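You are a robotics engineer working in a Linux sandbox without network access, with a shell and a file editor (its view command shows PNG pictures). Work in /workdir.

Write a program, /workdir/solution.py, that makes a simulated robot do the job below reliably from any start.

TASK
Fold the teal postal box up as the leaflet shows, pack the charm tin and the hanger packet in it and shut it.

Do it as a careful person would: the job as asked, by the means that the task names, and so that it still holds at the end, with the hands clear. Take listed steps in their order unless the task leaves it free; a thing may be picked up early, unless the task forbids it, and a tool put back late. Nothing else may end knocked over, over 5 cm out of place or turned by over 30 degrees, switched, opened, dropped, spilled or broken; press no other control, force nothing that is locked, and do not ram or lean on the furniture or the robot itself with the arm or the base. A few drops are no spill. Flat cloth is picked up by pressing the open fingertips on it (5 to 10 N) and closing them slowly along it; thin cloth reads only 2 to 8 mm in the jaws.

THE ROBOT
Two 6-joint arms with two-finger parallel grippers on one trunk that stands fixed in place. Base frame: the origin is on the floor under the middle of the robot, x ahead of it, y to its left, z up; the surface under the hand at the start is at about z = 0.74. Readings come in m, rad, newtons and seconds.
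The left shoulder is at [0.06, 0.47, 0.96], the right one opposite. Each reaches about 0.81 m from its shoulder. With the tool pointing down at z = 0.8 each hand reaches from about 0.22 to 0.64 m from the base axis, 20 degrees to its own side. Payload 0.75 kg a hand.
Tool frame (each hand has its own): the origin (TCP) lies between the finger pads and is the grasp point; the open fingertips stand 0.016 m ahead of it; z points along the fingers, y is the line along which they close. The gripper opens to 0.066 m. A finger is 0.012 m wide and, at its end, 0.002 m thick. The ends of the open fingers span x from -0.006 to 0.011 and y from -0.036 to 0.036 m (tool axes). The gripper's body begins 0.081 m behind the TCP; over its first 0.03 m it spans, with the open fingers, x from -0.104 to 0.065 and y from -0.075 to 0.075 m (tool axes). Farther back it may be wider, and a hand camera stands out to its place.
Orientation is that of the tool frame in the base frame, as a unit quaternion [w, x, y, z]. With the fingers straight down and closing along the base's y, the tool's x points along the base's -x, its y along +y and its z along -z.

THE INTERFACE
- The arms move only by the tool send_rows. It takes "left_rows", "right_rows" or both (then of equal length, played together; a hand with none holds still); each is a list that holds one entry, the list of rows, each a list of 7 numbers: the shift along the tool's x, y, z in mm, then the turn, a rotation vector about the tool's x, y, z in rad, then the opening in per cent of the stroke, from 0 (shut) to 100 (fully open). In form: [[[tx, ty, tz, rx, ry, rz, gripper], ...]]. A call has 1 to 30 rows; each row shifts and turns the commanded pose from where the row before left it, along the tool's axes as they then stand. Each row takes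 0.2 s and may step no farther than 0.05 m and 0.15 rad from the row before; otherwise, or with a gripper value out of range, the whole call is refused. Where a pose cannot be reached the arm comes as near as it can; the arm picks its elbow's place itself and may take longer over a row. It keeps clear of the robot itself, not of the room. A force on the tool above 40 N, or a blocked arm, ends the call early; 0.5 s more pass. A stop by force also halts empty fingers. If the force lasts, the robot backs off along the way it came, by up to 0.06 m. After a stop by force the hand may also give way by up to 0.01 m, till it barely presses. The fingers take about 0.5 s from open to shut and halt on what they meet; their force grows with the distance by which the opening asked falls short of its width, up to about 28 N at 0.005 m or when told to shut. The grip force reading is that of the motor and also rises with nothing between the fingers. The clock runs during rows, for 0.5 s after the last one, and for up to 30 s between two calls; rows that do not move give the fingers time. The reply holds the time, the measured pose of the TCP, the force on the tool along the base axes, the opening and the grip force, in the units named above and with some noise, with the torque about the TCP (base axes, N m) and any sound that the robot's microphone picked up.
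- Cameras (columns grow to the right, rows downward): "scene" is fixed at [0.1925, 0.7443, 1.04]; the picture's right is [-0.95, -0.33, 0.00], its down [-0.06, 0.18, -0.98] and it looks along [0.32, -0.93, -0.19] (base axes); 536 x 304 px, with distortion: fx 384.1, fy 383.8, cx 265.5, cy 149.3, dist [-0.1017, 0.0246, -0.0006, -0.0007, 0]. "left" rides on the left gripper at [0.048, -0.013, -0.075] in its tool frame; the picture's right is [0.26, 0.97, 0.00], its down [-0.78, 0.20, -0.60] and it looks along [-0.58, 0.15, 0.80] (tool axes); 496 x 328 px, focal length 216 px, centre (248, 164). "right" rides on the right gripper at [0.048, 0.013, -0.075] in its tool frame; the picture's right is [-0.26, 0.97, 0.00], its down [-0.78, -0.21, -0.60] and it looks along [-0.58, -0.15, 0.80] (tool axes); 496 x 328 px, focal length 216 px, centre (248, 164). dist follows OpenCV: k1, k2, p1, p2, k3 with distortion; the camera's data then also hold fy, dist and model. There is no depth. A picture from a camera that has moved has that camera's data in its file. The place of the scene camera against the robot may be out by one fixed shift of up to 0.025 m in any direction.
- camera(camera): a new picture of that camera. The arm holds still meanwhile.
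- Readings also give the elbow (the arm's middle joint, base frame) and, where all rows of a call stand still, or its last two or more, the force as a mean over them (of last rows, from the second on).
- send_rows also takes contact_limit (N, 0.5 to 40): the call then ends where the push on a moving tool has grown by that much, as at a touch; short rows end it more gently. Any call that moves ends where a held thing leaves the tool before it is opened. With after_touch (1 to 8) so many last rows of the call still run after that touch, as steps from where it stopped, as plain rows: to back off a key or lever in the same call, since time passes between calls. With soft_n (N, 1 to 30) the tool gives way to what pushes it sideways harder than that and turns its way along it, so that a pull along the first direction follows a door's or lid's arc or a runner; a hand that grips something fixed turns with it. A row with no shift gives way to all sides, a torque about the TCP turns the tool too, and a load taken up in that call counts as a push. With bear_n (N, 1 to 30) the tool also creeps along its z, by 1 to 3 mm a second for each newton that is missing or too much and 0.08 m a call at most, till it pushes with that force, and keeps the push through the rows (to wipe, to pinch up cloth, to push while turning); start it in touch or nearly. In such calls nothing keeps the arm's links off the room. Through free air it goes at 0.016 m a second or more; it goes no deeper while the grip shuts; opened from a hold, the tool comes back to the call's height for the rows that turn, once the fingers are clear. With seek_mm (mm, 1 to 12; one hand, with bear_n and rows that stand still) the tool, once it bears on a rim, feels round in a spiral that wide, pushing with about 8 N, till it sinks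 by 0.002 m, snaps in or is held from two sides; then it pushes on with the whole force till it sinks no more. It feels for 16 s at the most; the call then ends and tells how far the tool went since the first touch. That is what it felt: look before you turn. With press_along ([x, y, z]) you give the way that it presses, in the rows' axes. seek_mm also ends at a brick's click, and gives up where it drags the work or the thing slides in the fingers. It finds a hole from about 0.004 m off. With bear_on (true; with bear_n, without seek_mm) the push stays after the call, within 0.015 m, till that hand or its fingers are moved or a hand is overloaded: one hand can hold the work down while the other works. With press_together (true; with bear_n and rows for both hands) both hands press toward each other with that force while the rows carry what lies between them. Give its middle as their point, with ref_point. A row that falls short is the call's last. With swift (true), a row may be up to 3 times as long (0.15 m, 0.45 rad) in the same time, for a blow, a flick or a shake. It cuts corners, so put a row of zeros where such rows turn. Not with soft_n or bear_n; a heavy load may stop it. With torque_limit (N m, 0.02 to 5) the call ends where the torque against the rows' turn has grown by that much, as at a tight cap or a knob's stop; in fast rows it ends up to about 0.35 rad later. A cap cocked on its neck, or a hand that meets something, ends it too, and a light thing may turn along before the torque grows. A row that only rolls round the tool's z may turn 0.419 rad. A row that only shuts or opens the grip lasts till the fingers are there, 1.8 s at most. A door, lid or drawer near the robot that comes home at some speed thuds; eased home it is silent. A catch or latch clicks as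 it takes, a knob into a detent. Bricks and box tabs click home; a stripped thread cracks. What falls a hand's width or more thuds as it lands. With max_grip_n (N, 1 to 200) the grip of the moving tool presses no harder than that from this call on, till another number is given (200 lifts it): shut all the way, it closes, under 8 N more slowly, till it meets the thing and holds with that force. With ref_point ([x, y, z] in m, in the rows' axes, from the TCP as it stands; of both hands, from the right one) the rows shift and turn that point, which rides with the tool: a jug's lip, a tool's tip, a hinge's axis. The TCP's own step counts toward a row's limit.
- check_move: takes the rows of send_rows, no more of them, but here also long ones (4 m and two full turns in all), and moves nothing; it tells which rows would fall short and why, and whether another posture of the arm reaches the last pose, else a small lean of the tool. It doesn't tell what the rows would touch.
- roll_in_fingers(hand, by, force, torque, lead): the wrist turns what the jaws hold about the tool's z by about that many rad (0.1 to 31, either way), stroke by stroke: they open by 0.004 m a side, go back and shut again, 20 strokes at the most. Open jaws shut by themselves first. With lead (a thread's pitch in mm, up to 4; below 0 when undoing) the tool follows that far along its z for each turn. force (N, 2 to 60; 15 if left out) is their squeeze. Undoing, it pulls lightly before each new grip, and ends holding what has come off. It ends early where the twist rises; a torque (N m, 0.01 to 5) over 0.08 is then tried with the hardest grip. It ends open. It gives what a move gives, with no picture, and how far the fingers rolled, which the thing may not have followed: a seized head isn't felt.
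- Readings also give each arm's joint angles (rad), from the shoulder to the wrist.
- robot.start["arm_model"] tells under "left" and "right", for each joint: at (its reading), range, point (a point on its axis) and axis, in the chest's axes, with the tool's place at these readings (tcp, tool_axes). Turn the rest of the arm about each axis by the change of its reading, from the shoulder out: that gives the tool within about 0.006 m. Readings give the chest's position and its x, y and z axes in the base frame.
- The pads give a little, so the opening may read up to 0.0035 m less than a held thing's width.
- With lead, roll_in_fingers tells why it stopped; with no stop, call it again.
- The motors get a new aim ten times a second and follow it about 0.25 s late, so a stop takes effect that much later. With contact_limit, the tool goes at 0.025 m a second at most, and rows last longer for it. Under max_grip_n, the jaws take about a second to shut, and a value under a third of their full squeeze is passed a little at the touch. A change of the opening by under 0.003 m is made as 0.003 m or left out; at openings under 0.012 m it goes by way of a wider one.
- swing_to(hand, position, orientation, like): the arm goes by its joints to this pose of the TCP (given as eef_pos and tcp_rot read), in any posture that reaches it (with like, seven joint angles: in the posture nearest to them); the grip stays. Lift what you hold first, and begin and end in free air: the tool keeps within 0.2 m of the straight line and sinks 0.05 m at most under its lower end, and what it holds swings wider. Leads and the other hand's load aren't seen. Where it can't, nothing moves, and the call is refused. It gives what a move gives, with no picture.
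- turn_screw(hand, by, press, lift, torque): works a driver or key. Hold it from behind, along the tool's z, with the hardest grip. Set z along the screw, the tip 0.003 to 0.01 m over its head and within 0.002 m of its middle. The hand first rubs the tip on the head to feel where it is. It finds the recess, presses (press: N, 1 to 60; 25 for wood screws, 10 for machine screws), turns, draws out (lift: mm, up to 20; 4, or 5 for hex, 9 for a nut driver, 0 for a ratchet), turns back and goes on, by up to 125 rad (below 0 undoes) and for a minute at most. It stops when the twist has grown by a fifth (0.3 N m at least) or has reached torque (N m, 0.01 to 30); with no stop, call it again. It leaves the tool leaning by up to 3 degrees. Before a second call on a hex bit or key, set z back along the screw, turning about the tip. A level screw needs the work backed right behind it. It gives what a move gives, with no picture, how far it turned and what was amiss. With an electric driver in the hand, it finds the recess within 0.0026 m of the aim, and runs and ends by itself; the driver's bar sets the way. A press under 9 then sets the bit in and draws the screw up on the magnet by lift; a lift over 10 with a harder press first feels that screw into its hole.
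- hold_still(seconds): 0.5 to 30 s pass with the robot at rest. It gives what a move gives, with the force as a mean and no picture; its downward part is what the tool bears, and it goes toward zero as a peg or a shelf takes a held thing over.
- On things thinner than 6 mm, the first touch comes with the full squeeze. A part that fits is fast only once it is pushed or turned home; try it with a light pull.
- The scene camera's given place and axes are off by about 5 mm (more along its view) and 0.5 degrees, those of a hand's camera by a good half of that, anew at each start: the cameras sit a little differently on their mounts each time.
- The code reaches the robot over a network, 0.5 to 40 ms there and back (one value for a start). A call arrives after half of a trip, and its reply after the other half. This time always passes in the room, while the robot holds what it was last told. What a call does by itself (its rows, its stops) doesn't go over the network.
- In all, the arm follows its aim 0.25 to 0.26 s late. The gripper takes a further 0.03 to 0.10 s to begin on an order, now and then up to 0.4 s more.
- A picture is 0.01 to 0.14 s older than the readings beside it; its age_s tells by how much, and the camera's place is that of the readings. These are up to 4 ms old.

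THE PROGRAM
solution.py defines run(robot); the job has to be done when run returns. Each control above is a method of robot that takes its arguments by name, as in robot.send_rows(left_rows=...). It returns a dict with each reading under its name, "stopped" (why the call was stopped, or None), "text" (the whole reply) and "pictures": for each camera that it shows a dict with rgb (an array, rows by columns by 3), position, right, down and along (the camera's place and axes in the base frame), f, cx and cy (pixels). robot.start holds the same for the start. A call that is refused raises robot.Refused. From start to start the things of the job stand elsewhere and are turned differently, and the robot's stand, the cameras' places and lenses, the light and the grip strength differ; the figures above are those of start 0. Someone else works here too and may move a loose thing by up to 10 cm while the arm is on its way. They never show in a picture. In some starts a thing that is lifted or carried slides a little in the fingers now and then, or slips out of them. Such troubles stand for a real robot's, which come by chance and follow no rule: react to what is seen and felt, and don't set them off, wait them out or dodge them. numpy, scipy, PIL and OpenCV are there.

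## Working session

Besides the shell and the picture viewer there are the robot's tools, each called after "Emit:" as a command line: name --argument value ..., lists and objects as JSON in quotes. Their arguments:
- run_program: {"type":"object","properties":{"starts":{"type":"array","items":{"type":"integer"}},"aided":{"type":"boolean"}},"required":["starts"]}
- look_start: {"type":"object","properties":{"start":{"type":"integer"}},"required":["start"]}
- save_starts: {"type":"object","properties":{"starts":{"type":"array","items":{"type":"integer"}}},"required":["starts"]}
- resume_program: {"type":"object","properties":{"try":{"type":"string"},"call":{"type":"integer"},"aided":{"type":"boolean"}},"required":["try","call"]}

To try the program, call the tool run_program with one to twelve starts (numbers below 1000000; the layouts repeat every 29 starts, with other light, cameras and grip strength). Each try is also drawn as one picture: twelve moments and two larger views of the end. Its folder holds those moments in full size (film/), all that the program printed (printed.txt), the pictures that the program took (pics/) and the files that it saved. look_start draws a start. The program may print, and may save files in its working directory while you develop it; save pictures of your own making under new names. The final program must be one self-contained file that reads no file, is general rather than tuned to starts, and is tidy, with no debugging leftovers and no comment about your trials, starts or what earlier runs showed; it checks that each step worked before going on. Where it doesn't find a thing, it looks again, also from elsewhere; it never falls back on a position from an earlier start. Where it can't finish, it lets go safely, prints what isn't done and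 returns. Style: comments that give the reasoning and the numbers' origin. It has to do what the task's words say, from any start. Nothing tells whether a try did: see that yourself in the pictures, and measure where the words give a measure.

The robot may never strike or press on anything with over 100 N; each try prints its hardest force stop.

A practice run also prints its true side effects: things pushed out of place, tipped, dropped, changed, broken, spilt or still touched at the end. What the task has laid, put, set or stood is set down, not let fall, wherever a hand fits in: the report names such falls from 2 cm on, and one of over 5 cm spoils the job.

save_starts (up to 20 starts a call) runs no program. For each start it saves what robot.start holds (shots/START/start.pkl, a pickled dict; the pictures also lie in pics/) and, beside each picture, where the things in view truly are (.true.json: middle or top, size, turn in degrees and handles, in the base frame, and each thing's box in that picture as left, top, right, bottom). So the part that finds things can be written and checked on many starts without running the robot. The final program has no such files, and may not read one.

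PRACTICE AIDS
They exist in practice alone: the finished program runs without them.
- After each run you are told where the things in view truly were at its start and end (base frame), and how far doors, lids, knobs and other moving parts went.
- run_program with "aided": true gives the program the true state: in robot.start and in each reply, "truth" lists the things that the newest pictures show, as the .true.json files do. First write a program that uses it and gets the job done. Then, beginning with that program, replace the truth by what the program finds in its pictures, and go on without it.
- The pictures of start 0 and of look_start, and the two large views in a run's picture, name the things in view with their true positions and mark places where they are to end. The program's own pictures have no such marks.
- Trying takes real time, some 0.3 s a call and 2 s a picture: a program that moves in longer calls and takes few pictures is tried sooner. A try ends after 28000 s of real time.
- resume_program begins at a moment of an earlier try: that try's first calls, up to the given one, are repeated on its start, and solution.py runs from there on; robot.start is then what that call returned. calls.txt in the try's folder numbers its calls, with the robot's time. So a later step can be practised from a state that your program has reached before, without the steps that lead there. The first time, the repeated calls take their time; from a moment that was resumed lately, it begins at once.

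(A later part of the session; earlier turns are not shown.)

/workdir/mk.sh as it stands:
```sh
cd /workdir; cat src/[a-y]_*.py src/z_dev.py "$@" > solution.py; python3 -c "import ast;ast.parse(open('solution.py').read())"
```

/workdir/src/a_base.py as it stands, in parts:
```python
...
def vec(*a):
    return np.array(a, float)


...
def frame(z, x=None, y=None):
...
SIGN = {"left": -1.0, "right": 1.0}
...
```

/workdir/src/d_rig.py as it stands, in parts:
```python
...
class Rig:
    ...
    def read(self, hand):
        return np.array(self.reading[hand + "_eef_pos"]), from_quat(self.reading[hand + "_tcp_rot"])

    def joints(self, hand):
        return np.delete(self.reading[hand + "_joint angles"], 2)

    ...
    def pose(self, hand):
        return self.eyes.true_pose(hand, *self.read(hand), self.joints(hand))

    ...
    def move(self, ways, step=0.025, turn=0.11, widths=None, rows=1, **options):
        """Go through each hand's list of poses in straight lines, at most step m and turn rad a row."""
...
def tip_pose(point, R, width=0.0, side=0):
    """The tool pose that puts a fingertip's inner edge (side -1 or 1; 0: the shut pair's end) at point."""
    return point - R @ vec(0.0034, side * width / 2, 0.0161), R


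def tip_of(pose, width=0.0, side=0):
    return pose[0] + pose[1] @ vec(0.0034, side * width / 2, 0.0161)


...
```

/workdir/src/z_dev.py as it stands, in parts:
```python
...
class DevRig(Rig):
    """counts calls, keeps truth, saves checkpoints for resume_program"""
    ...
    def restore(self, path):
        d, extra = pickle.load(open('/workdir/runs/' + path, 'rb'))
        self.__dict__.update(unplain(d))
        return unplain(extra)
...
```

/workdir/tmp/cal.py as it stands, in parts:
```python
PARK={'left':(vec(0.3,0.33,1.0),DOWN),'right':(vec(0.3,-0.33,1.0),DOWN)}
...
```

```bash
cd /workdir; cat src/c_see.py; cat src/z_dev.py tmp/cal.py tmp/e.py
```

```text
# ---------------------------------------------------------------- pictures
def sample(image, xy):
    return ndimage.map_coordinates(image, [xy[..., 1], xy[..., 0]], order=1, cval=np.nan)


class View:
    """One picture with the readings that belong to it."""

    def __init__(self, camera, picture, reading):
        self.camera = camera
        self.rgb = np.asarray(picture["rgb"])
        self.size = self.rgb.shape[1::-1]
        self.focal = vec(picture["f"], picture.get("fy", picture["f"]))
        self.centre = vec(picture["cx"], picture["cy"])
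        self.dist = np.asarray(picture.get("dist", np.zeros(5)), float)
        axes = np.column_stack([picture["right"], picture["down"], picture["along"]])
        self.given = np.array(picture["position"], float), Rotation.from_matrix(axes).as_matrix()
        self.arms = {h: (np.array(reading[h + "_eef_pos"]), from_quat(reading[h + "_tcp_rot"]),
                         np.delete(reading[h + "_joint angles"], 2), reading[h + "_grip_width"]) for h in HANDS}
        smooth = cv2.GaussianBlur(self.rgb.astype(np.float32), (0, 0), 0.6)
        self.light = smooth.sum(-1)
        self.teal = (smooth[..., 1] + 0.5 * smooth[..., 2] - 1.5 * smooth[..., 0]) / (self.light + 30)
        self.t, self.R = self.given
        self.slip = np.zeros(6)

    def project(self, points, t=None, R=None):
        q = (points - (self.t if t is None else t)) @ (self.R if R is None else R)
        xy = q[..., :2] / np.maximum(q[..., 2:], 1e-3)
        if self.dist.any():
            k1, k2, p1, p2, _ = self.dist
            x, y = xy[..., 0], xy[..., 1]
            r2 = np.minimum(x * x + y * y, 1.5)
            k = 1 + k1 * r2 + k2 * r2 * r2
            xy = np.stack([x * k + 2 * p1 * x * y + p2 * (r2 + 2 * x * x),
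                           y * k + p1 * (r2 + 2 * y * y) + 2 * p2 * x * y], -1)
        return xy * self.focal + self.centre

    def rays(self, pixels):
        seen = (np.asarray(pixels, float) - self.centre) / self.focal
        xy = seen
        for _ in range(5 if self.dist.any() else 0):
            r2 = (xy * xy).sum(-1, keepdims=True)
            xy = seen / (1 + self.dist[0] * r2 + self.dist[1] * r2 * r2)
        return np.concatenate([xy, np.ones_like(xy[..., :1])], -1) @ self.R.T

    def on_plane(self, pixels, z):
        d = self.rays(pixels)
        return self.t + d * ((z - self.t[2]) / np.minimum(d[..., 2:], -1e-6))


def nominal_mount(hand):
    s = -SIGN[hand]
    along = unit(vec(-0.5762, s * 0.153, 0.8028))
    right = vec(s * 0.2563, 0.9666, 0)
    right = unit(right - along * (right @ along))
    return vec(0.048, -s * 0.0125, -0.075), np.column_stack([right, np.cross(along, right), along])


def find_step(image, xy, normal, reach, usable=None, rising=False):
    """Strongest fall of image along each normal within reach px: offset, size, level before and after."""
    ks = np.arange(-reach - 2.0, reach + 2.01, 0.5)
    line = xy[:, None] + normal[:, None] * ks[None, :, None]
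    values = sample(image, line) * (-1 if rising else 1)
    if usable is not None:
        values[~(sample(usable, line) > 0.99)] = np.nan
    fall = np.nan_to_num(values[:, :-8] - values[:, 8:])
    j = (fall * (1 - 0.25 * np.abs(ks[4:-4]) / reach)).argmax(1)
    part = np.take_along_axis(values, j[:, None] + np.arange(9), 1)
    size = np.nan_to_num(part[:, 0] - part[:, -1])
    share = np.clip((part - part[:, -1:]) / np.maximum(size, 1e-6)[:, None], 0, 1)
    offset = ks[j] + 0.5 * (share.sum(1) - 0.5)
    size[np.isnan(offset)] = 0
    return np.nan_to_num(offset), size, np.nan_to_num(part[:, 0]), np.nan_to_num(part[:, -1])


class Eyes:
    """Joint offsets and camera mounts of this start, and the fit of the box model to pictures."""
    ARM = {"left": 0, "right": 12}
    SCENE, COUNT = 24, 30

    def __init__(self):
        self.x = np.zeros(self.COUNT)
        arm = np.r_[np.radians([2, 1, 1, 5, 2, 3]), [0.003] * 3, [0.004] * 3]
        self.info = np.diag(1 / np.r_[arm, arm, [0.015] * 3, [0.008] * 3] ** 2)

    def offsets(self, hand):
        return self.x[self.ARM[hand]:][:6]

    def mount(self, hand):
        t, R = nominal_mount(hand)
        x = self.x[self.ARM[hand] + 6:][:6]
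        return t + x[:3], expm(x[3:]) @ R

    def true_pose(self, hand, p, R, q):
        p0, R0 = fk(hand, q)
        p1, R1 = fk(hand, q + self.offsets(hand))
        turn = R1 @ R0.T
        return p1 + turn @ (p - p0), turn @ R

    def place(self, view):
        """Set the view's camera pose; return how it shifts and turns with each unknown (6 x COUNT)."""
        J = np.zeros((6, self.COUNT))
        if view.camera == "scene":
            x = self.x[self.SCENE:]
            t, R = view.given[0] + x[:3], expm(x[3:]) @ view.given[1]
            J[:, self.SCENE:] = np.eye(6)
        else:
            h, i = view.camera, self.ARM[view.camera]
            p, Rt = self.true_pose(h, *view.arms[h][:3])
            tm, Rm = self.mount(h)
            t, R = p + Rt @ tm, Rt @ Rm
            _, _, axes, points = fk(h, view.arms[h][2] + self.offsets(h), True)
            J[:3, i:i + 6], J[3:, i:i + 6] = np.cross(axes, t - points).T, axes.T
            J[:3, i + 6:i + 9], J[3:, i + 9:i + 12] = Rt, Rt
        view.t, view.R = t + view.slip[:3], expm(view.slip[3:]) @ R
        return J

    def mask(self, view):
        """1 where the picture isn't covered by the robot's own fingers or hands."""
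        self.place(view)
        free = np.ones(view.rgb.shape[:2], np.float32)
        for h in HANDS:
            p, R = self.true_pose(h, *view.arms[h][:3])
            parts = [finger(view.arms[h][3], s, True) for s in (-1, 1)]
            if h != view.camera:
                parts += HAND_BODY
            for part in parts:
                if h == view.camera:
                    tm, Rm = self.mount(h)
                    hulls = [view.project(part[k], tm, Rm) for k in (slice(0, 8), slice(4, 12), slice(8, 16))]
                    grow = 3
                else:
                    world = p + part @ R.T
                    if ((world - view.t) @ view.R[:, 2]).min() < 0.01:
                        continue
                    hulls, grow = [view.project(world)], 5
                for xy in hulls:
                    hull = cv2.convexHull(np.clip(xy, -5000, 5000).round().astype(np.int32))
                    cv2.fillConvexPoly(free, hull, 0)
                    cv2.polylines(free, [hull], True, 0, grow)
        view.free = free

    def fit_mount(self, hand, views):
        """The fingers' dark outline tells where the camera sits on its hand."""
        i = self.ARM[hand] + 6
        prior = np.diag(self.info)[i:i + 6].copy()
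        for reach in (16, 10, 6, 4, 3, 3):
            t, R = self.mount(hand)
            rows, errors = [], []
            for view in views:
                bright = np.log(view.light + 30)
                for side in (-1, 1):
                    corners = finger(view.arms[hand][3], side)
                    xy = view.project(corners, t, R)
                    hull = cv2.convexHull(xy.astype(np.float32), returnPoints=False)[:, 0]
                    for a, b in np.sort(np.column_stack([hull, np.roll(hull, -1)])):
                        if a > 3 or np.linalg.norm(xy[a] - xy[b]) < 5:
                            continue
                        s = np.linspace(0.25, 0.75, 4) if b < 4 else np.linspace(0.03, 0.85, 10)
                        points = corners[a] + np.outer(s, corners[b] - corners[a])
                        n = unit((xy[b] - xy[a])[::-1] * [1, -1])
                        n = np.tile(n * np.sign(n @ (xy[a] - xy.mean(0))), (len(s), 1))
                        at = view.project(points, t, R)
                        rough, size, _, _ = find_step(bright, at, n, reach, rising=True)
                        fine = find_step(view.light, at + n * rough[:, None], n, 1, rising=True)[0]
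                        g = pixel_gradient(view, points, n, t, R)
                        rows.append(-np.hstack([g, np.cross(points - t, g)])[size > 0.6])
                        errors.append((rough + fine)[size > 0.6])
            A, e = np.vstack(rows), np.concatenate(errors)
            step = np.zeros(6)
            for _ in range(6):
                w = 1 / (1 + ((e - A @ step) / max(0.5, reach / 5)) ** 2) / len(views) / 0.3
                H = (A.T * w) @ A
                step = np.linalg.solve(H + np.diag(prior), (A.T * w) @ e - prior * self.x[i:i + 6])
            self.x[i:i + 6] += step
        self.info[i:i + 6, i:i + 6] += H

    def outline(self, view, box, reach):
        """Compare the box's outline with the picture: offsets in px and their derivatives."""
        frames = box.frames()
        Rs = np.array([f[0] for f in frames.values()])[EDGE_PANEL]
        ts = np.array([f[1] for f in frames.values()])[EDGE_PANEL]
        mid = ts + np.einsum("nij,nj->ni", Rs, EDGE_POINT)
        along = np.einsum("nij,nj->ni", Rs, EDGE_ALONG)
        out = np.einsum("nij,nj->ni", Rs, EDGE_OUT)
        across = np.cross(mid - view.t, along)
        across *= np.sign((across * out).sum(1))[:, None]
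        across /= np.linalg.norm(across, axis=1)[:, None]
        points = mid + Rs[:, :, 2] * (np.sign((across * Rs[:, :, 2]).sum(1)) * CARD / 2)[:, None]
        depth = (points - view.t) @ view.R[:, 2]
        xy = view.project(points)
        k = np.flatnonzero((depth > 0.02) & (xy > 2).all(1) & (xy < np.array(view.size) - 3).all(1))
        k = k[sample(view.free, xy[k]) > 0.99]
        n = (view.project(points[k] + along[k] * 1e-3) - xy[k])[:, ::-1] * [1, -1]
        n /= np.linalg.norm(n, axis=1)[:, None] + 1e-12
        n *= np.sign(((view.project(points[k] + across[k] * 1e-3) - xy[k]) * n).sum(1))[:, None]
        clear = np.ones(len(k), bool)
        for gap in (1.0, 3.5):
            clear &= cast(frames, view.t, view.rays(xy[k] + n * gap))[0] < 0
        k, n = k[clear], n[clear]
        offset, size, inside, outside = find_step(view.teal, xy[k], n, reach, view.free)
        good = (size > 0.15) & (inside > 0.1) & (outside < 0.05)
        expected = len(k)
        k, n, offset = k[good], n[good], offset[good]
        g = pixel_gradient(view, points[k], n, view.t, view.R)
        by_camera = -np.hstack([g, np.cross(points[k] - view.t, g)])
        by_box = np.zeros((len(k), len(box.x)))
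        by_box[:, :3], by_box[:, 3:6] = g, np.cross(points[k] - box.x[:3], g)
        for j, name in enumerate(HINGES):
            R, t = frames[name]
            lever = points[k] - (t + R @ PANELS[name].hinge)
            by_box[:, 6 + j] = np.cross(lever, g) @ (R @ PANELS[name].axis) * MOVES[EDGE_PANEL[k], j]
        view.edges = xy[k], n, offset, expected
        return offset, by_camera, by_box

    def fit(self, views, box, spread, reaches=(8, 5, 3, 2, 2), slip=(0.0005, 0.0015), learn=False):
        """Fit box (and, with learn, the calibration) to the views; spread: the prior's sigmas for box.x."""
        start, start_x = box.x.copy(), self.x.copy()
        box = box.copy()
        nb, nc = len(box.x), self.COUNT
        prior = np.zeros((nb + nc + 6 * len(views),) * 2)
        prior[:nb, :nb] = np.diag(1 / np.asarray(spread) ** 2)
        prior[nb:nb + nc, nb:nb + nc] = self.info * (1 if learn else 1e6)
        prior[nb + nc:, nb + nc:] = np.diag(np.tile(np.repeat(1 / np.square(slip), 3), len(views)))
        for view in views:
            self.mask(view)
        for reach in reaches:
            blocks, errors = [], []
            for i, view in enumerate(views):
                J = self.place(view)
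                e, by_camera, by_box = self.outline(view, box, reach)
                A = np.zeros((len(e), len(prior)))
                A[:, :nb], A[:, nb:nb + nc] = by_box, by_camera @ J
                A[:, nb + nc + 6 * i:][:, :6] = by_camera
                blocks.append(A)
                errors.append(e)
            A, e = np.vstack(blocks), np.concatenate(errors)
            now = np.concatenate([box.x - start, self.x - start_x] + [view.slip for view in views])
            step = np.zeros(len(prior))
            for scale in np.array([1.5, 1, 0.6, 0.4, 0.3]) * max(reach, 2):
                w = 1 / (1 + ((e - A @ step) / scale) ** 2) ** 2
                H = (A.T * w) @ A + prior
                step = np.linalg.solve(H, (A.T * w) @ e - prior @ now)
            box.x += step[:nb]
            self.x += step[nb:nb + nc]
            for i, view in enumerate(views):
                view.slip = view.slip + step[nb + nc + 6 * i:][:6]
        cov = np.linalg.inv(H)
        if learn:
            self.info = np.linalg.inv(cov[nb:nb + nc, nb:nb + nc])
        box.sigma = np.sqrt(np.diag(cov)[:nb])
        for view in views:
            self.place(view)
            view.matched = int((np.abs(self.outline(view, box, 2)[0]) < 1.2).sum())
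            view.expected = view.edges[3]
        box.match = sum(v.matched for v in views) / max(1, sum(v.expected for v in views))
        return box


def pixel_gradient(view, points, normals, t, R):
    """How many px each point's image moves along its normal for a metre of the point's motion."""
    base = view.project(points, t, R)
    return np.column_stack([((view.project(points + d * 1e-4, t, R) - base) * normals).sum(1) for d in np.eye(3)]) * 1e4


def spread(shift=0.003, yaw=1.0, others=0.01, **creases):
    """Prior sigmas: metres for the place on the table, degrees for yaw and creases."""
    return np.r_[shift, shift, 1e-4, 1e-3, 1e-3, np.radians([yaw] + [creases.get(n, others) for n in HINGES])]


def cuboid(x, y, z):
    return np.array([(a, b, c) for a in x for b in y for c in z]) / 1000


HAND_BODY = [cuboid((-24, 24), (-75, 75), (-112, -74)), cuboid((-104, -20), (-36, 36), (-150, -100)),
             cuboid((20, 65), (-28, 28), (-100, -68)), cuboid((-32, 32), (-35, 35), (-230, -110))]


def search_blank(view, near=None, radius=0.1, turns=range(0, 360, 4), cell=0.004):
    """Lay the flat blank's shape over the picture, warped onto the table: (score, Box)."""
    centre = vec(0.4, 0) if near is None else near.x[:2]
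    half = int((radius + 0.24) / cell)
    grid = np.arange(-half, half + 1) * cell
    gx, gy = np.meshgrid(centre[0] + grid, centre[1] + grid)
    points = np.stack([gx, gy, np.full_like(gx, TABLE + CARD)], -1)
    xy = view.project(points)
    teal, light = sample(view.teal, xy), sample(view.light, xy)
    known = (sample(view.free, xy) > 0.99) & ((points - view.t) @ view.R[:, 2] > 0.02)
    evidence = np.where(known & (teal > 0.17), 1.0, np.where(known & (light > 150), -1.0, 0.0)).astype(np.float32)
    size = int(0.24 / cell)
    best = (-np.inf, None)
    for deg in turns:
        yaw = np.radians(deg) + (0 if near is None else near.x[5])
        shape = np.zeros((2 * size + 1,) * 2, np.float32)
        for panel in PANELS.values():
            cv2.fillConvexPoly(shape, ((panel.corners @ rz(yaw).T)[:, :2] / cell * 16 + size * 16).astype(np.int32),
                               1, shift=4)
        _, score, _, (i, j) = cv2.minMaxLoc(cv2.matchTemplate(evidence, shape, cv2.TM_CCORR))
        if score / shape.sum() > best[0]:
            best = score / shape.sum(), Box(gx[0, i + size], gy[j + size, 0], yaw)
    return best


import pickle, time
def draw(view, box, scale=2, name=None, gamma=0.8, crop=None):
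    im = cv2.resize((255 * (view.rgb[..., ::-1] / 255.) ** gamma).astype('u1'), None, fx=scale, fy=scale, interpolation=cv2.INTER_CUBIC)
    if box is not None:
        fr = box.frames()
        Rs = np.array([f[0] for f in fr.values()])[EDGE_PANEL]; ts = np.array([f[1] for f in fr.values()])[EDGE_PANEL]
        P = ts + np.einsum("nij,nj->ni", Rs, EDGE_POINT)
        vis = cast(fr, view.t, P - view.t)[1] > 1 - 0.006 / np.linalg.norm(P - view.t, axis=1)
        vis &= (P - view.t) @ view.R[:, 2] > 0.01
        for q in view.project(P[vis]): cv2.circle(im, tuple(np.clip((q + .5) * scale, -1e4, 1e4).astype(int)), 1, (0, 0, 255), -1)
    if name: cv2.imwrite(name, im)
    return im
TRUTH_NAMES = {'right side': 'sideR', 'left side': 'sideL', 'right front ear': 'fearR', 'left front ear': 'fearL', 'right back ear': 'bearR', 'left back ear': 'bearL',
  'front wall': 'front', 'wall top': 'top', 'inner wall': 'inner', 'back wall': 'back', 'lid': 'lid', 'lid flap': 'flap', 'right lid wing': 'wingR', 'left lid wing': 'wingL'}
def truth_box(truth, old=None):
    T = {t['name']: t for t in truth or []}
    b = T.get('teal postal box')
    box = old.copy() if old is not None else Box(0, 0, 0)
    if b:
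        box.x[:2] = b['centre'][:2]; box.x[5] = np.radians(b['yaw']); box.tilt = b.get('tilt'); box.z = b['centre'][2]
    box.seen = []
    for k, n in TRUTH_NAMES.items():
        if 'teal postal box ' + k in T: box[n] = T['teal postal box ' + k]['now']; box.seen.append(n)
    return box
import os, copy
np.set_printoptions(precision=1, suppress=True, linewidth=200)
class DevRig(Rig):
    """counts calls, keeps truth, saves checkpoints for resume_program"""
    def __init__(self, robot):
        self.n = 0; self.truth = robot.start.get('truth'); self.views = []; self.tb = None
        Rig.__init__(self, robot)
    def call(self, name, **args):
        self.n += 1
        r = getattr(self.robot, name)(**args)
        self.truth = r.get('truth', self.truth)
        if self.truth: self.tb = truth_box(self.truth, self.tb)
        if name != 'camera':
            ex = [l for l in r['text'].split('\n') if not l.startswith(('left_', 'right_', 'chest', 'time_s')) and 'joints allow' not in l]
            if ex or r['stopped']: print('  #%d' % self.n, r['stopped'], ex)
        return r
    def look(self, camera):
        r = self.call("camera", camera=camera)
        rd = {k: v for k, v in self.reading.items() if k not in ('pictures', 'truth')}
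        pickle.dump((camera, r['pictures'][camera], rd, self.eyes.x.copy(), None if self.tb is None else self.tb.x), open('v%04d.pkl' % self.n, 'wb'))
        v = View(camera, r['pictures'][camera], self.reading); v.n = self.n
        return v
    def checkpoint(self, tag, **extra):
        d = {k: v for k, v in self.__dict__.items() if k not in ('robot', 'reading', 'views')}
        pickle.dump((plain(d), plain(extra)), open('ck_%s.pkl' % tag, 'wb'))
        print('CHECKPOINT', tag, 'call', self.n)
    def restore(self, path):
        d, extra = pickle.load(open('/workdir/runs/' + path, 'rb'))
        self.__dict__.update(unplain(d))
        return unplain(extra)
def plain(o):
    if isinstance(o, dict): return {k: plain(v) for k, v in o.items()}
    if isinstance(o, (list, tuple)): return type(o)(plain(v) for v in o)
    if type(o).__name__ in globals() and hasattr(o, '__dict__') and not isinstance(o, type): return {'__cls__': type(o).__name__, 'd': plain(o.__dict__)}
    return o
def unplain(o):
    if isinstance(o, dict):
        if '__cls__' in o:
            x = object.__new__(globals()[o['__cls__']]); x.__dict__.update(unplain(o['d'])); return x
        return {k: unplain(v) for k, v in o.items()}
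    if isinstance(o, (list, tuple)): return type(o)(unplain(v) for v in o)
    return o
PARK={'left':(vec(0.3,0.33,1.0),DOWN),'right':(vec(0.3,-0.33,1.0),DOWN)}
def devcal(g):
    tb=truth_box(g.truth)
    c=tb.at(0,30,0)
    rng=np.random.default_rng(0)
    g.move(PARK);vs=[]
    for h in HANDS:
        s=-SIGN[h];k=0;own=[]
        while k<8:
            z=unit(vec(rng.uniform(-0.4,0.6),-s*rng.uniform(-0.1,0.9),-1))
            R=frame(z,x=rot(Z,-s*rng.uniform(-20,110))@-X)
            tgt=c+vec(*rng.uniform(-0.06,0.06,2),0)
            p=tgt-R@unit(vec(-0.25,0,1))*rng.uniform(0.16,0.28)-R@vec(0.048,0,-0.075)
            q,d=ik(h,p,R)
            if d>0.575 or p[2]<0.82 or q[4]>2.0 or q[4]<0.4 or p[0]<0.25 or p[0]>0.45 or abs(q[5])>2.7: continue
            k+=1
            g.move({h:(p,R)},widths={h:0.035 if k in (3,4) else 0.066},rows=3);own.append(g.look(h))
        g.move({h:PARK[h]})
        g.eyes.fit_mount(h,own[:5]);vs+=own
    vs.append(g.look('scene'))
    b=g.eyes.fit(vs,tb,spread(.01,3),reaches=(25,18,12,8,5,3,2,2),learn=True)
    print(b,b.match,tb,[v.matched*10//v.expected for v in vs])
    for h in HANDS: g.arms[h].aim=g.eyes.true_pose(h,*fk(h,g.arms[h].q),g.arms[h].q)
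    return b
def lean(b,u,v,w,x=None,y=None):
    return frame(b.dir(u,v,w),x=None if x is None else b.dir(*x),y=None if y is None else b.dir(*y))
def rep(g,b,h,tag='',side=0):
    print('%-8s#%d'%(tag,g.n),h[0],'tip',b.local(tip_of(g.pose(h),g.width(h),side)),'err',g.error(h)@rz(b.x[5])*1e3,'F',np.array(g.reading[h+'_force'])@rz(b.x[5]),g.tb,getattr(g.tb,'tilt',''))
def run(robot):
    g=DevRig(robot)
    b=devcal(g)
    g.checkpoint('cal',b=b)
    RL=lean(b,0.6,0,-1,x=(0,-1,0)); RR=lean(b,-0.5,0,-1,x=(0,-1,0))
    side=1 if (RR[:,1]@b.dir(1,0,0))>0 else -1
    g.move({'left':tip_pose(b.at(-20,0,40),RL),'right':tip_pose(b.at(123,0,30),RR,0.066,side)},widths={'left':0,'right':0.066})
    rep(g,b,'left');rep(g,b,'right',side=side)
    g.move({'left':tip_pose(b.at(-20,0,10),RL),'right':tip_pose(b.at(123,0,8),RR,0.066,side)},step=0.006)
    for i in range(3):
        rep(g,b,'left');rep(g,b,'right',side=side);g.settle('left','right',tries=1)
    for z in [7,4,1,-2,-5,-8]:
        g.move({'left':tip_pose(b.at(-20,0,z),RL)});rep(g,b,'left','down')
    for z in [5,3,1,-1,-3]:
        g.move({'right':tip_pose(b.at(123,0,z),RR,0.066,side)});rep(g,b,'right','down',side)
    g.look('right');g.look('scene');g.look('left')
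    g.checkpoint('down',b=b)
    for u in [120,117,114,111]:
        g.move({'right':tip_pose(b.at(u,0,-2),RR,0.066,side)});rep(g,b,'right','in',side)
    for z in [0,2,4,6,9,12]:
        g.move({'right':tip_pose(b.at(111-z/4,0,z),RR,0.066,side)});g.look('right');rep(g,b,'right','up',side)
    g.look('scene');g.look('left')
```

```bash
cd /workdir; ls runs runs/008_start10 runs/008_start10/pics | head -80; ls start0 start0/pics; ls tmp; cat shots/10/pics/000_scene.true.json | head -c 5000
```

```text
runs:
003_start0
004_start1
005_start10
005_start2
005_start6
006_start2
007_start10
007_start2
008_start10

runs/008_start10:
calls.txt
ck_cal.pkl
ck_down.pkl
film
film.png
pics
printed.txt
solution.py
v0003.pkl
v0005.pkl
v0007.pkl
v0009.pkl
v0011.pkl
v0013.pkl
v0015.pkl
v0017.pkl
v0020.pkl
v0022.pkl
v0024.pkl
v0026.pkl
v0028.pkl
v0030.pkl
v0032.pkl
v0034.pkl
v0036.pkl
v0052.pkl
v0053.pkl
v0054.pkl
v0060.pkl
v0062.pkl
v0064.pkl
v0066.pkl
v0068.pkl
v0070.pkl
v0071.pkl
v0072.pkl

runs/008_start10/pics:
000_left.json
000_left.png
000_right.json
000_right.png
000_scene.json
000_scene.png
004_left.json
004_left.png
006_left.json
006_left.png
009_left.json
009_left.png
011_left.json
011_left.png
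014_left.json
014_left.png
016_left.json
016_left.png
018_left.json
018_left.png
021_left.json
021_left.png
025_right.json
025_right.png
027_right.json
027_right.png
029_right.json
029_right.png
031_right.json
031_right.png
start0:
pics

start0/pics:
000_left.json
000_left.png
000_right.json
000_right.png
000_scene.json
000_scene.png
a.png
avg.png
b_rig0.py
cal.py
e.py
e1.py
e2.py
e3.py
fing.py
fit0.py
fits.pkl
grid.py
half.txt
kin.py
m.png
rect.py
t.py
{"time_s": 0.0, "things": [{"name": "teal postal box", "centre": [0.332, -0.012, 0.741], "size": [0.153, 0.108, 0.003], "yaw": -106.0, "tilt": 0, "foot_top_z": [0.74, 0.743], "box": [270, 161, 341, 202]}, {"name": "charm tin", "centre": [0.35, 0.272, 0.748], "size": [0.05, 0.05, 0.017], "yaw": -37.0, "tilt": 0, "foot_top_z": [0.74, 0.757], "box": [234, 236, 262, 262]}, {"name": "teal postal box inside", "top": [0.333, -0.012, 0.743], "size": [0.126, 0.071], "yaw": -106.0}, {"name": "hanger packet", "centre": [0.331, -0.245, 0.748], "size": [0.053, 0.036, 0.017], "yaw": -1.0, "tilt": 0, "foot_top_z": [0.74, 0.757], "box": [322, 133, 343, 146]}, {"name": "teal postal box left side", "centre": [0.358, 0.081, 0.741], "moves": "turns", "axis": [0.96, -0.27, 0.0], "pivot": [0.352, 0.062, 0.741], "now": 0.0, "shut_open": [90.0, 0.0], "box": [260, 185, 306, 209]}, {"name": "teal postal box left front ear", "centre": [0.285, 0.101, 0.741], "handles": [[0.266, 0.098, 0.741]], "moves": "turns", "axis": [0.27, 0.96, 0.0], "pivot": [0.309, 0.095, 0.741], "now": -0.0, "shut_open": [90.0, 0.0], "box": [298, 201, 325, 216]}, {"name": "teal postal box right back ear", "centre": [0.376, -0.124, 0.741], "handles": [[0.393, -0.124, 0.741]], "moves": "turns", "axis": [-0.27, -0.96, 0.0], "pivot": [0.354, -0.119, 0.741], "now": 0.0, "shut_open":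 [90.0, 0.0], "box": [294, 152, 315, 161]}, {"name": "teal postal box left back ear", "centre": [0.428, 0.061, 0.741], "handles": [[0.441, 0.049, 0.741]], "moves": "turns", "axis": [-0.27, -0.96, 0.0], "pivot": [0.406, 0.068, 0.741], "now": 0.0, "shut_open": [90.0, 0.0], "box": [249, 179, 270, 192]}, {"name": "teal postal box right lid wing", "centre": [0.448, -0.133, 0.741], "handles": [[0.454, -0.144, 0.741]], "moves": "turns", "axis": [-0.96, 0.27, 0.0], "pivot": [0.449, -0.119, 0.741], "now": 0.0, "shut_open": [90.0, 0.0], "box": [269, 145, 293, 156]}, {"name": "teal postal box front wall", "centre": [0.261, 0.008, 0.741], "moves": "turns", "axis": [0.27, 0.96, 0.0], "pivot": [0.28, 0.003, 0.741], "now": -0.0, "shut_open": [90.0, 0.0], "box": [308, 174, 357, 208]}, {"name": "teal postal box right side", "centre": [0.306, -0.104, 0.741], "moves": "turns", "axis": [-0.96, 0.27, 0.0], "pivot": [0.311, -0.085, 0.741], "now": 0.0, "shut_open": [90.0, 0.0], "box": [307, 155, 349, 174]}, {"name": "teal postal box wall top", "centre": [0.239, 0.014, 0.741], "moves": "turns", "axis": [0.27, 0.96, 0.0], "pivot": [0.242, 0.013, 0.741], "now": -0.0, "shut_open": [90.0, 0.0], "box": [324, 180, 358, 209]}, {"name": "teal postal box inner wall", "centre": [0.217, 0.02, 0.741], "handles": [[0.206, 0.023, 0.741]], "moves": "turns", "axis": [0.27, 0.96, 0.0], "pivot": [0.235, 0.015, 0.741], "now": 0.0, "shut_open": [90.0, 0.0], "box": [326, 180, 367, 215]}, {"name": "teal postal box back wall", "centre": [0.403, -0.032, 0.741], "moves": "turns", "axis": [-0.27, -0.96, 0.0], "pivot": [0.384, -0.026, 0.741], "now": -0.0, "shut_open": [90.0, 0.0], "box": [258, 156, 306, 185]}, {"name": "teal postal box lid", "centre": [0.469, -0.05, 0.741], "moves": "turns", "axis": [-0.27, -0.96, 0.0],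 "pivot": [0.421, -0.037, 0.741], "now": -0.0, "shut_open": [90.0, 0.0], "box": [231, 147, 293, 179]}, {"name": "teal postal box left lid wing", "centre": [0.494, 0.032, 0.741], "handles": [[0.505, 0.039, 0.741]], "moves": "turns", "axis": [0.96, -0.27, 0.0], "pivot": [0.488, 0.019, 0.741], "now": 0.0, "shut_open": [90.0, 0.0], "box": [227, 167, 257, 180]}]}
```

View /workdir/runs/008_start10/film.png

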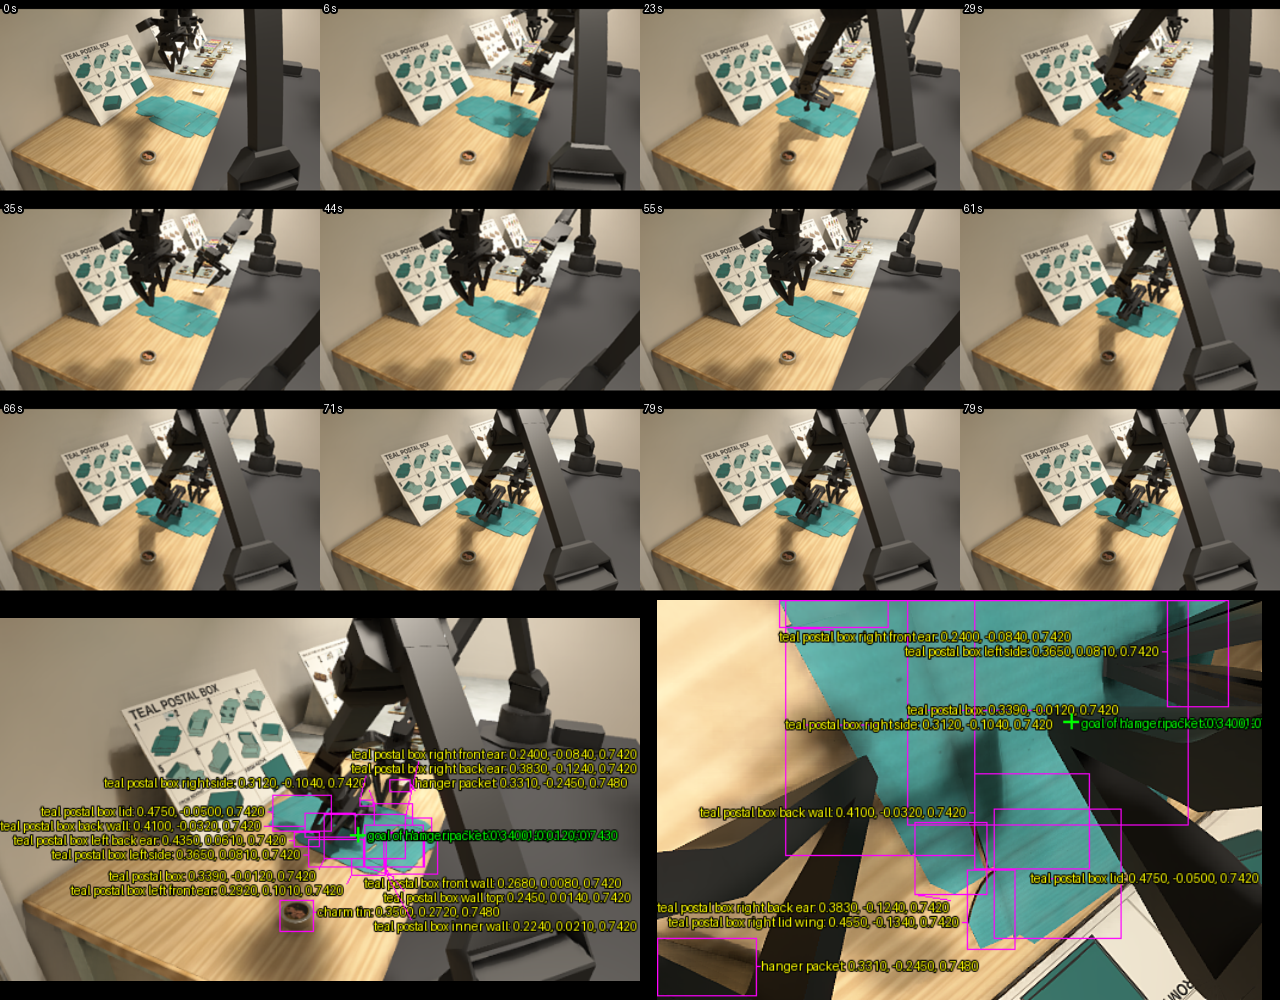

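```bash
cd /workdir; cat > tmp/e.py <<'EOF'
def run(robot):
    g=DevRig(robot)
    b=g.restore('008_start10/ck_cal.pkl')['b']
    log=[]
    def note(h):
        log.append((h,g.arms[h].command,g.read(h),g.joints(h),g.reading[h+'_force'],g.reading[h+'_torque']))
    for h,pts in (('left',[vec(0.3,0.17,0.74)]),('right',[vec(0.42,-0.22,0.74)])):
        s=-SIGN[h]
        for p in pts:
            for z,x in [((0,0,-1),(-1,0,0)),((0.5,0,-1),(-1,0,0)),((0,-s*0.6,-1),(-1,0,0)),((-0.4,-s*0.4,-1),(0,s,0)),((0.4,-s*0.5,-1),(0,s,0))]:
                R=frame(vec(*z),x=vec(*x))
                g.move({h:tip_pose(p+0.03*Z,R)},widths={h:0});note(h)
                for dz in (8,3,0,-2,-4,-6):
                    g.move({h:tip_pose(p+dz*Z/1000,R)},rows=2);note(h)
                    print(h,dz,(tip_of(g.pose(h))-p)*1e3,g.reading[h+'_force'])
                g.move({h:tip_pose(p+0.03*Z,R)});note(h)
        g.move({h:PARK[h]})
    pickle.dump(log,open('log.pkl','wb'))
EOF
sh mk.sh tmp/cal.py tmp/e.py
```

```text
(no output)
```

Emit:
resume_program --try "008_start10" --call 36 --aided true

```text
start 10: the program ran to its end; ended at 146 s after 82 calls; force stops 5, the hardest at 46 N; side effects: none; picture: runs/009_start10/film.png
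truly, at the start (base frame, m): teal postal box middle [0.332, -0.012, 0.741], turned -106.0 degrees; charm tin middle [0.35, 0.272, 0.748], turned -37.0 degrees; teal postal box inside top [0.333, -0.012, 0.743], turned -106.0 degrees; hanger packet middle [0.331, -0.245, 0.748], turned -1.0 degrees; teal postal box left side middle [0.358, 0.081, 0.741], turned to 0.0 degrees (shut 90.0, open 0.0); teal postal box left front ear middle [0.285, 0.101, 0.741], turned to -0.0 degrees (shut 90.0, open 0.0); teal postal box right back ear middle [0.376, -0.124, 0.741], turned to 0.0 degrees (shut 90.0, open 0.0); teal postal box left back ear middle [0.428, 0.061, 0.741], turned to 0.0 degrees (shut 90.0, open 0.0); teal postal box right lid wing middle [0.448, -0.133, 0.741], turned to 0.0 degrees (shut 90.0, open 0.0); teal postal box front wall middle [0.261, 0.008, 0.741], turned to -0.0 degrees (shut 90.0, open 0.0); teal postal box right side middle [0.306, -0.104, 0.741], turned to 0.0 degrees (shut 90.0, open 0.0); teal postal box wall top middle [0.239, 0.014, 0.741], turned to -0.0 degrees (shut 90.0, open 0.0); teal postal box inner wall middle [0.217, 0.02, 0.741], turned to 0.0 degrees (shut 90.0, open 0.0); teal postal box back wall middle [0.403, -0.032, 0.741], turned to -0.0 degrees (shut 90.0, open 0.0); teal postal box lid middle [0.469, -0.05, 0.741], turned to -0.0 degrees (shut 90.0, open 0.0); teal postal box left lid wing middle [0.494, 0.032, 0.741], turned to 0.0 degrees (shut 90.0, open 0.0)
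truly, at the end (base frame, m): teal postal box middle [0.332, -0.012, 0.741], turned -106.0 degrees; charm tin middle [0.35, 0.272, 0.748], turned -37.0 degrees; teal postal box inside top [0.333, -0.012, 0.743], turned -106.0 degrees; hanger packet middle [0.331, -0.245, 0.748], turned -1.0 degrees; teal postal box left front ear middle [0.285, 0.101, 0.741], turned to -0.0 degrees (shut 90.0, open 0.0); teal postal box left side middle [0.358, 0.081, 0.741], turned to 0.0 degrees (shut 90.0, open 0.0); teal postal box wall top middle [0.239, 0.014, 0.741], turned to -0.0 degrees (shut 90.0, open 0.0); teal postal box front wall middle [0.261, 0.008, 0.741], turned to -0.0 degrees (shut 90.0, open 0.0); teal postal box inner wall middle [0.217, 0.02, 0.741], turned to 0.0 degrees (shut 90.0, open 0.0); teal postal box left back ear middle [0.428, 0.061, 0.741], turned to 0.0 degrees (shut 90.0, open 0.0); teal postal box back wall middle [0.403, -0.032, 0.741], turned to -0.0 degrees (shut 90.0, open 0.0); teal postal box left lid wing middle [0.494, 0.032, 0.741], turned to 0.0 degrees (shut 90.0, open 0.0); teal postal box right front ear middle [0.234, -0.084, 0.741], turned to -0.0 degrees (shut 90.0, open 0.0); teal postal box right side middle [0.306, -0.104, 0.741], turned to 0.0 degrees (shut 90.0, open 0.0); teal postal box lid middle [0.469, -0.05, 0.741], turned to -0.0 degrees (shut 90.0, open 0.0); glass cabochon middle [0.35, -0.5, 0.758], turned -90.0 degrees
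truly, parts that move: teal postal box left side turns from 90 (shut) to 0 (open) degrees: 0 at the start, 0 to 0 on the way, 0 at the end; teal postal box left front ear turns from 90 (shut) to 0 (open) degrees: -0 at the start, -0 to -0 on the way, -0 at the end; teal postal box right back ear turns from 90 (shut) to 0 (open) degrees: 0 at the start, 0 to 0 on the way, 0 at the end; teal postal box left back ear turns from 90 (shut) to 0 (open) degrees: 0 at the start, 0 to 0 on the way, 0 at the end; teal postal box right lid wing turns from 90 (shut) to 0 (open) degrees: 0 at the start, 0 to 0 on the way, 0 at the end; teal postal box front wall turns from 90 (shut) to 0 (open) degrees: -0 at the start, -0 to -0 on the way, -0 at the end; teal postal box right side turns from 90 (shut) to 0 (open) degrees: 0 at the start, 0 to 0 on the way, 0 at the end; teal postal box wall top turns from 90 (shut) to 0 (open) degrees: -0 at the start, -0 to -0 on the way, -0 at the end
ar: 3, the hardest at 46 N']
right 0 [-1.9  1.6  1.8] [-10.9, -5.8, 13.1]
  #98 None ['stops so far: 3, the hardest at 46 N']
right -2 [-1.9  1.5  1.7] [-13.4, -7.8, 17.1]
  #99 None ['stops so far: 3, the hardest at 46 N']
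right -4 [-1.7  1.6  1.7] [-11.4, -8.7, 22.0]
  #100 None ['stops so far: 3, the hardest at 46 N']
right -6 [-1.7  1.4  1.5] [-18.1, -12.2, 27.6]
  #101 None ['stops so far: 3, the hardest at 46 N']
  #102 None ['stops so far: 3, the hardest at 46 N']
  #103 None ['stops so far: 3, the hardest at 46 N']
right 8 [-1.9 -0.7  6.3] [-9.1, -5.0, 4.7]
  #104 None ['stops so far: 3, the hardest at 46 N']
right 3 [-1.5 -0.8  3.6] [-10.3, -6.5, 8.4]
  #105 None ['stops so far: 3, the hardest at 46 N']
right 0 [-1.1 -0.7  3.4] [-7.3, -6.2, 13.4]
  #106 None ['stops so far: 3, the hardest at 46 N']
right -2 [-0.8 -0.8  3. ] [-11.5, -7.5, 17.1]
  #107 None ['stops so far: 3, the hardest at 46 N']
right -4 [-0.7 -0.7  2.8] [-13.9, -9.9, 21.3]
  #108 None ['stops so far: 3, the hardest at 46 N']
right -6 [-0.5 -0.7  2.7] [-15.8, -11.8, 25.2]
  #109 None ['stops so far: 3, the hardest at 46 N']
  #110 None ['stops so far: 3, the hardest at 46 N']
  #111 None ['stops so far: 3, the hardest at 46 N']
right 8 [-0.9 -0.9  6.7] [-5.9, -4.1, 6.2]
  #112 None ['stops so far: 3, the hardest at 46 N']
right 3 [-0.3 -1.1  3.9] [-11.4, -7.1, 13.6]
  #113 None ['stops so far: 3, the hardest at 46 N']
right 0 [ 0.6 -0.8  4.1] [-16.5, -12.0, 23.5]
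  #114 None ['stops so far: 3, the hardest at 46 N']
right -2 [ 1.2 -0.6  4.1] [-19.4, -13.9, 28.8]
  #115 stopped in row 2 (right hand): the force on the tool passed its limit at 43 N (the readings are from after the stop); the commanded pose is now the measured one ['stops so far: 4, the hardest at 46 N', 'stopped in row 2 (right hand): the force on the tool passed its limit at 43 N (the readings are from after the stop); the commanded pose is now the measured one']
right -4 [ 1.7 -0.4  4.5] [-1.8, -2.6, 4.6]
  #116 stopped in row 2 (right hand): the force on the tool passed its limit at 44 N (the readings are from after the stop); the commanded pose is now the measured one ['stops so far: 5, the hardest at 46 N', 'stopped in row 2 (right hand): the force on the tool passed its limit at 44 N (the readings are from after the stop); the commanded pose is now the measured one']
right -6 [5.4 1.5 6. ] [2.6, -0.2, -0.3]
  #117 None ['stops so far: 5, the hardest at 46 N']
  #118 None ['stops so far: 5, the hardest at 46 N']
```

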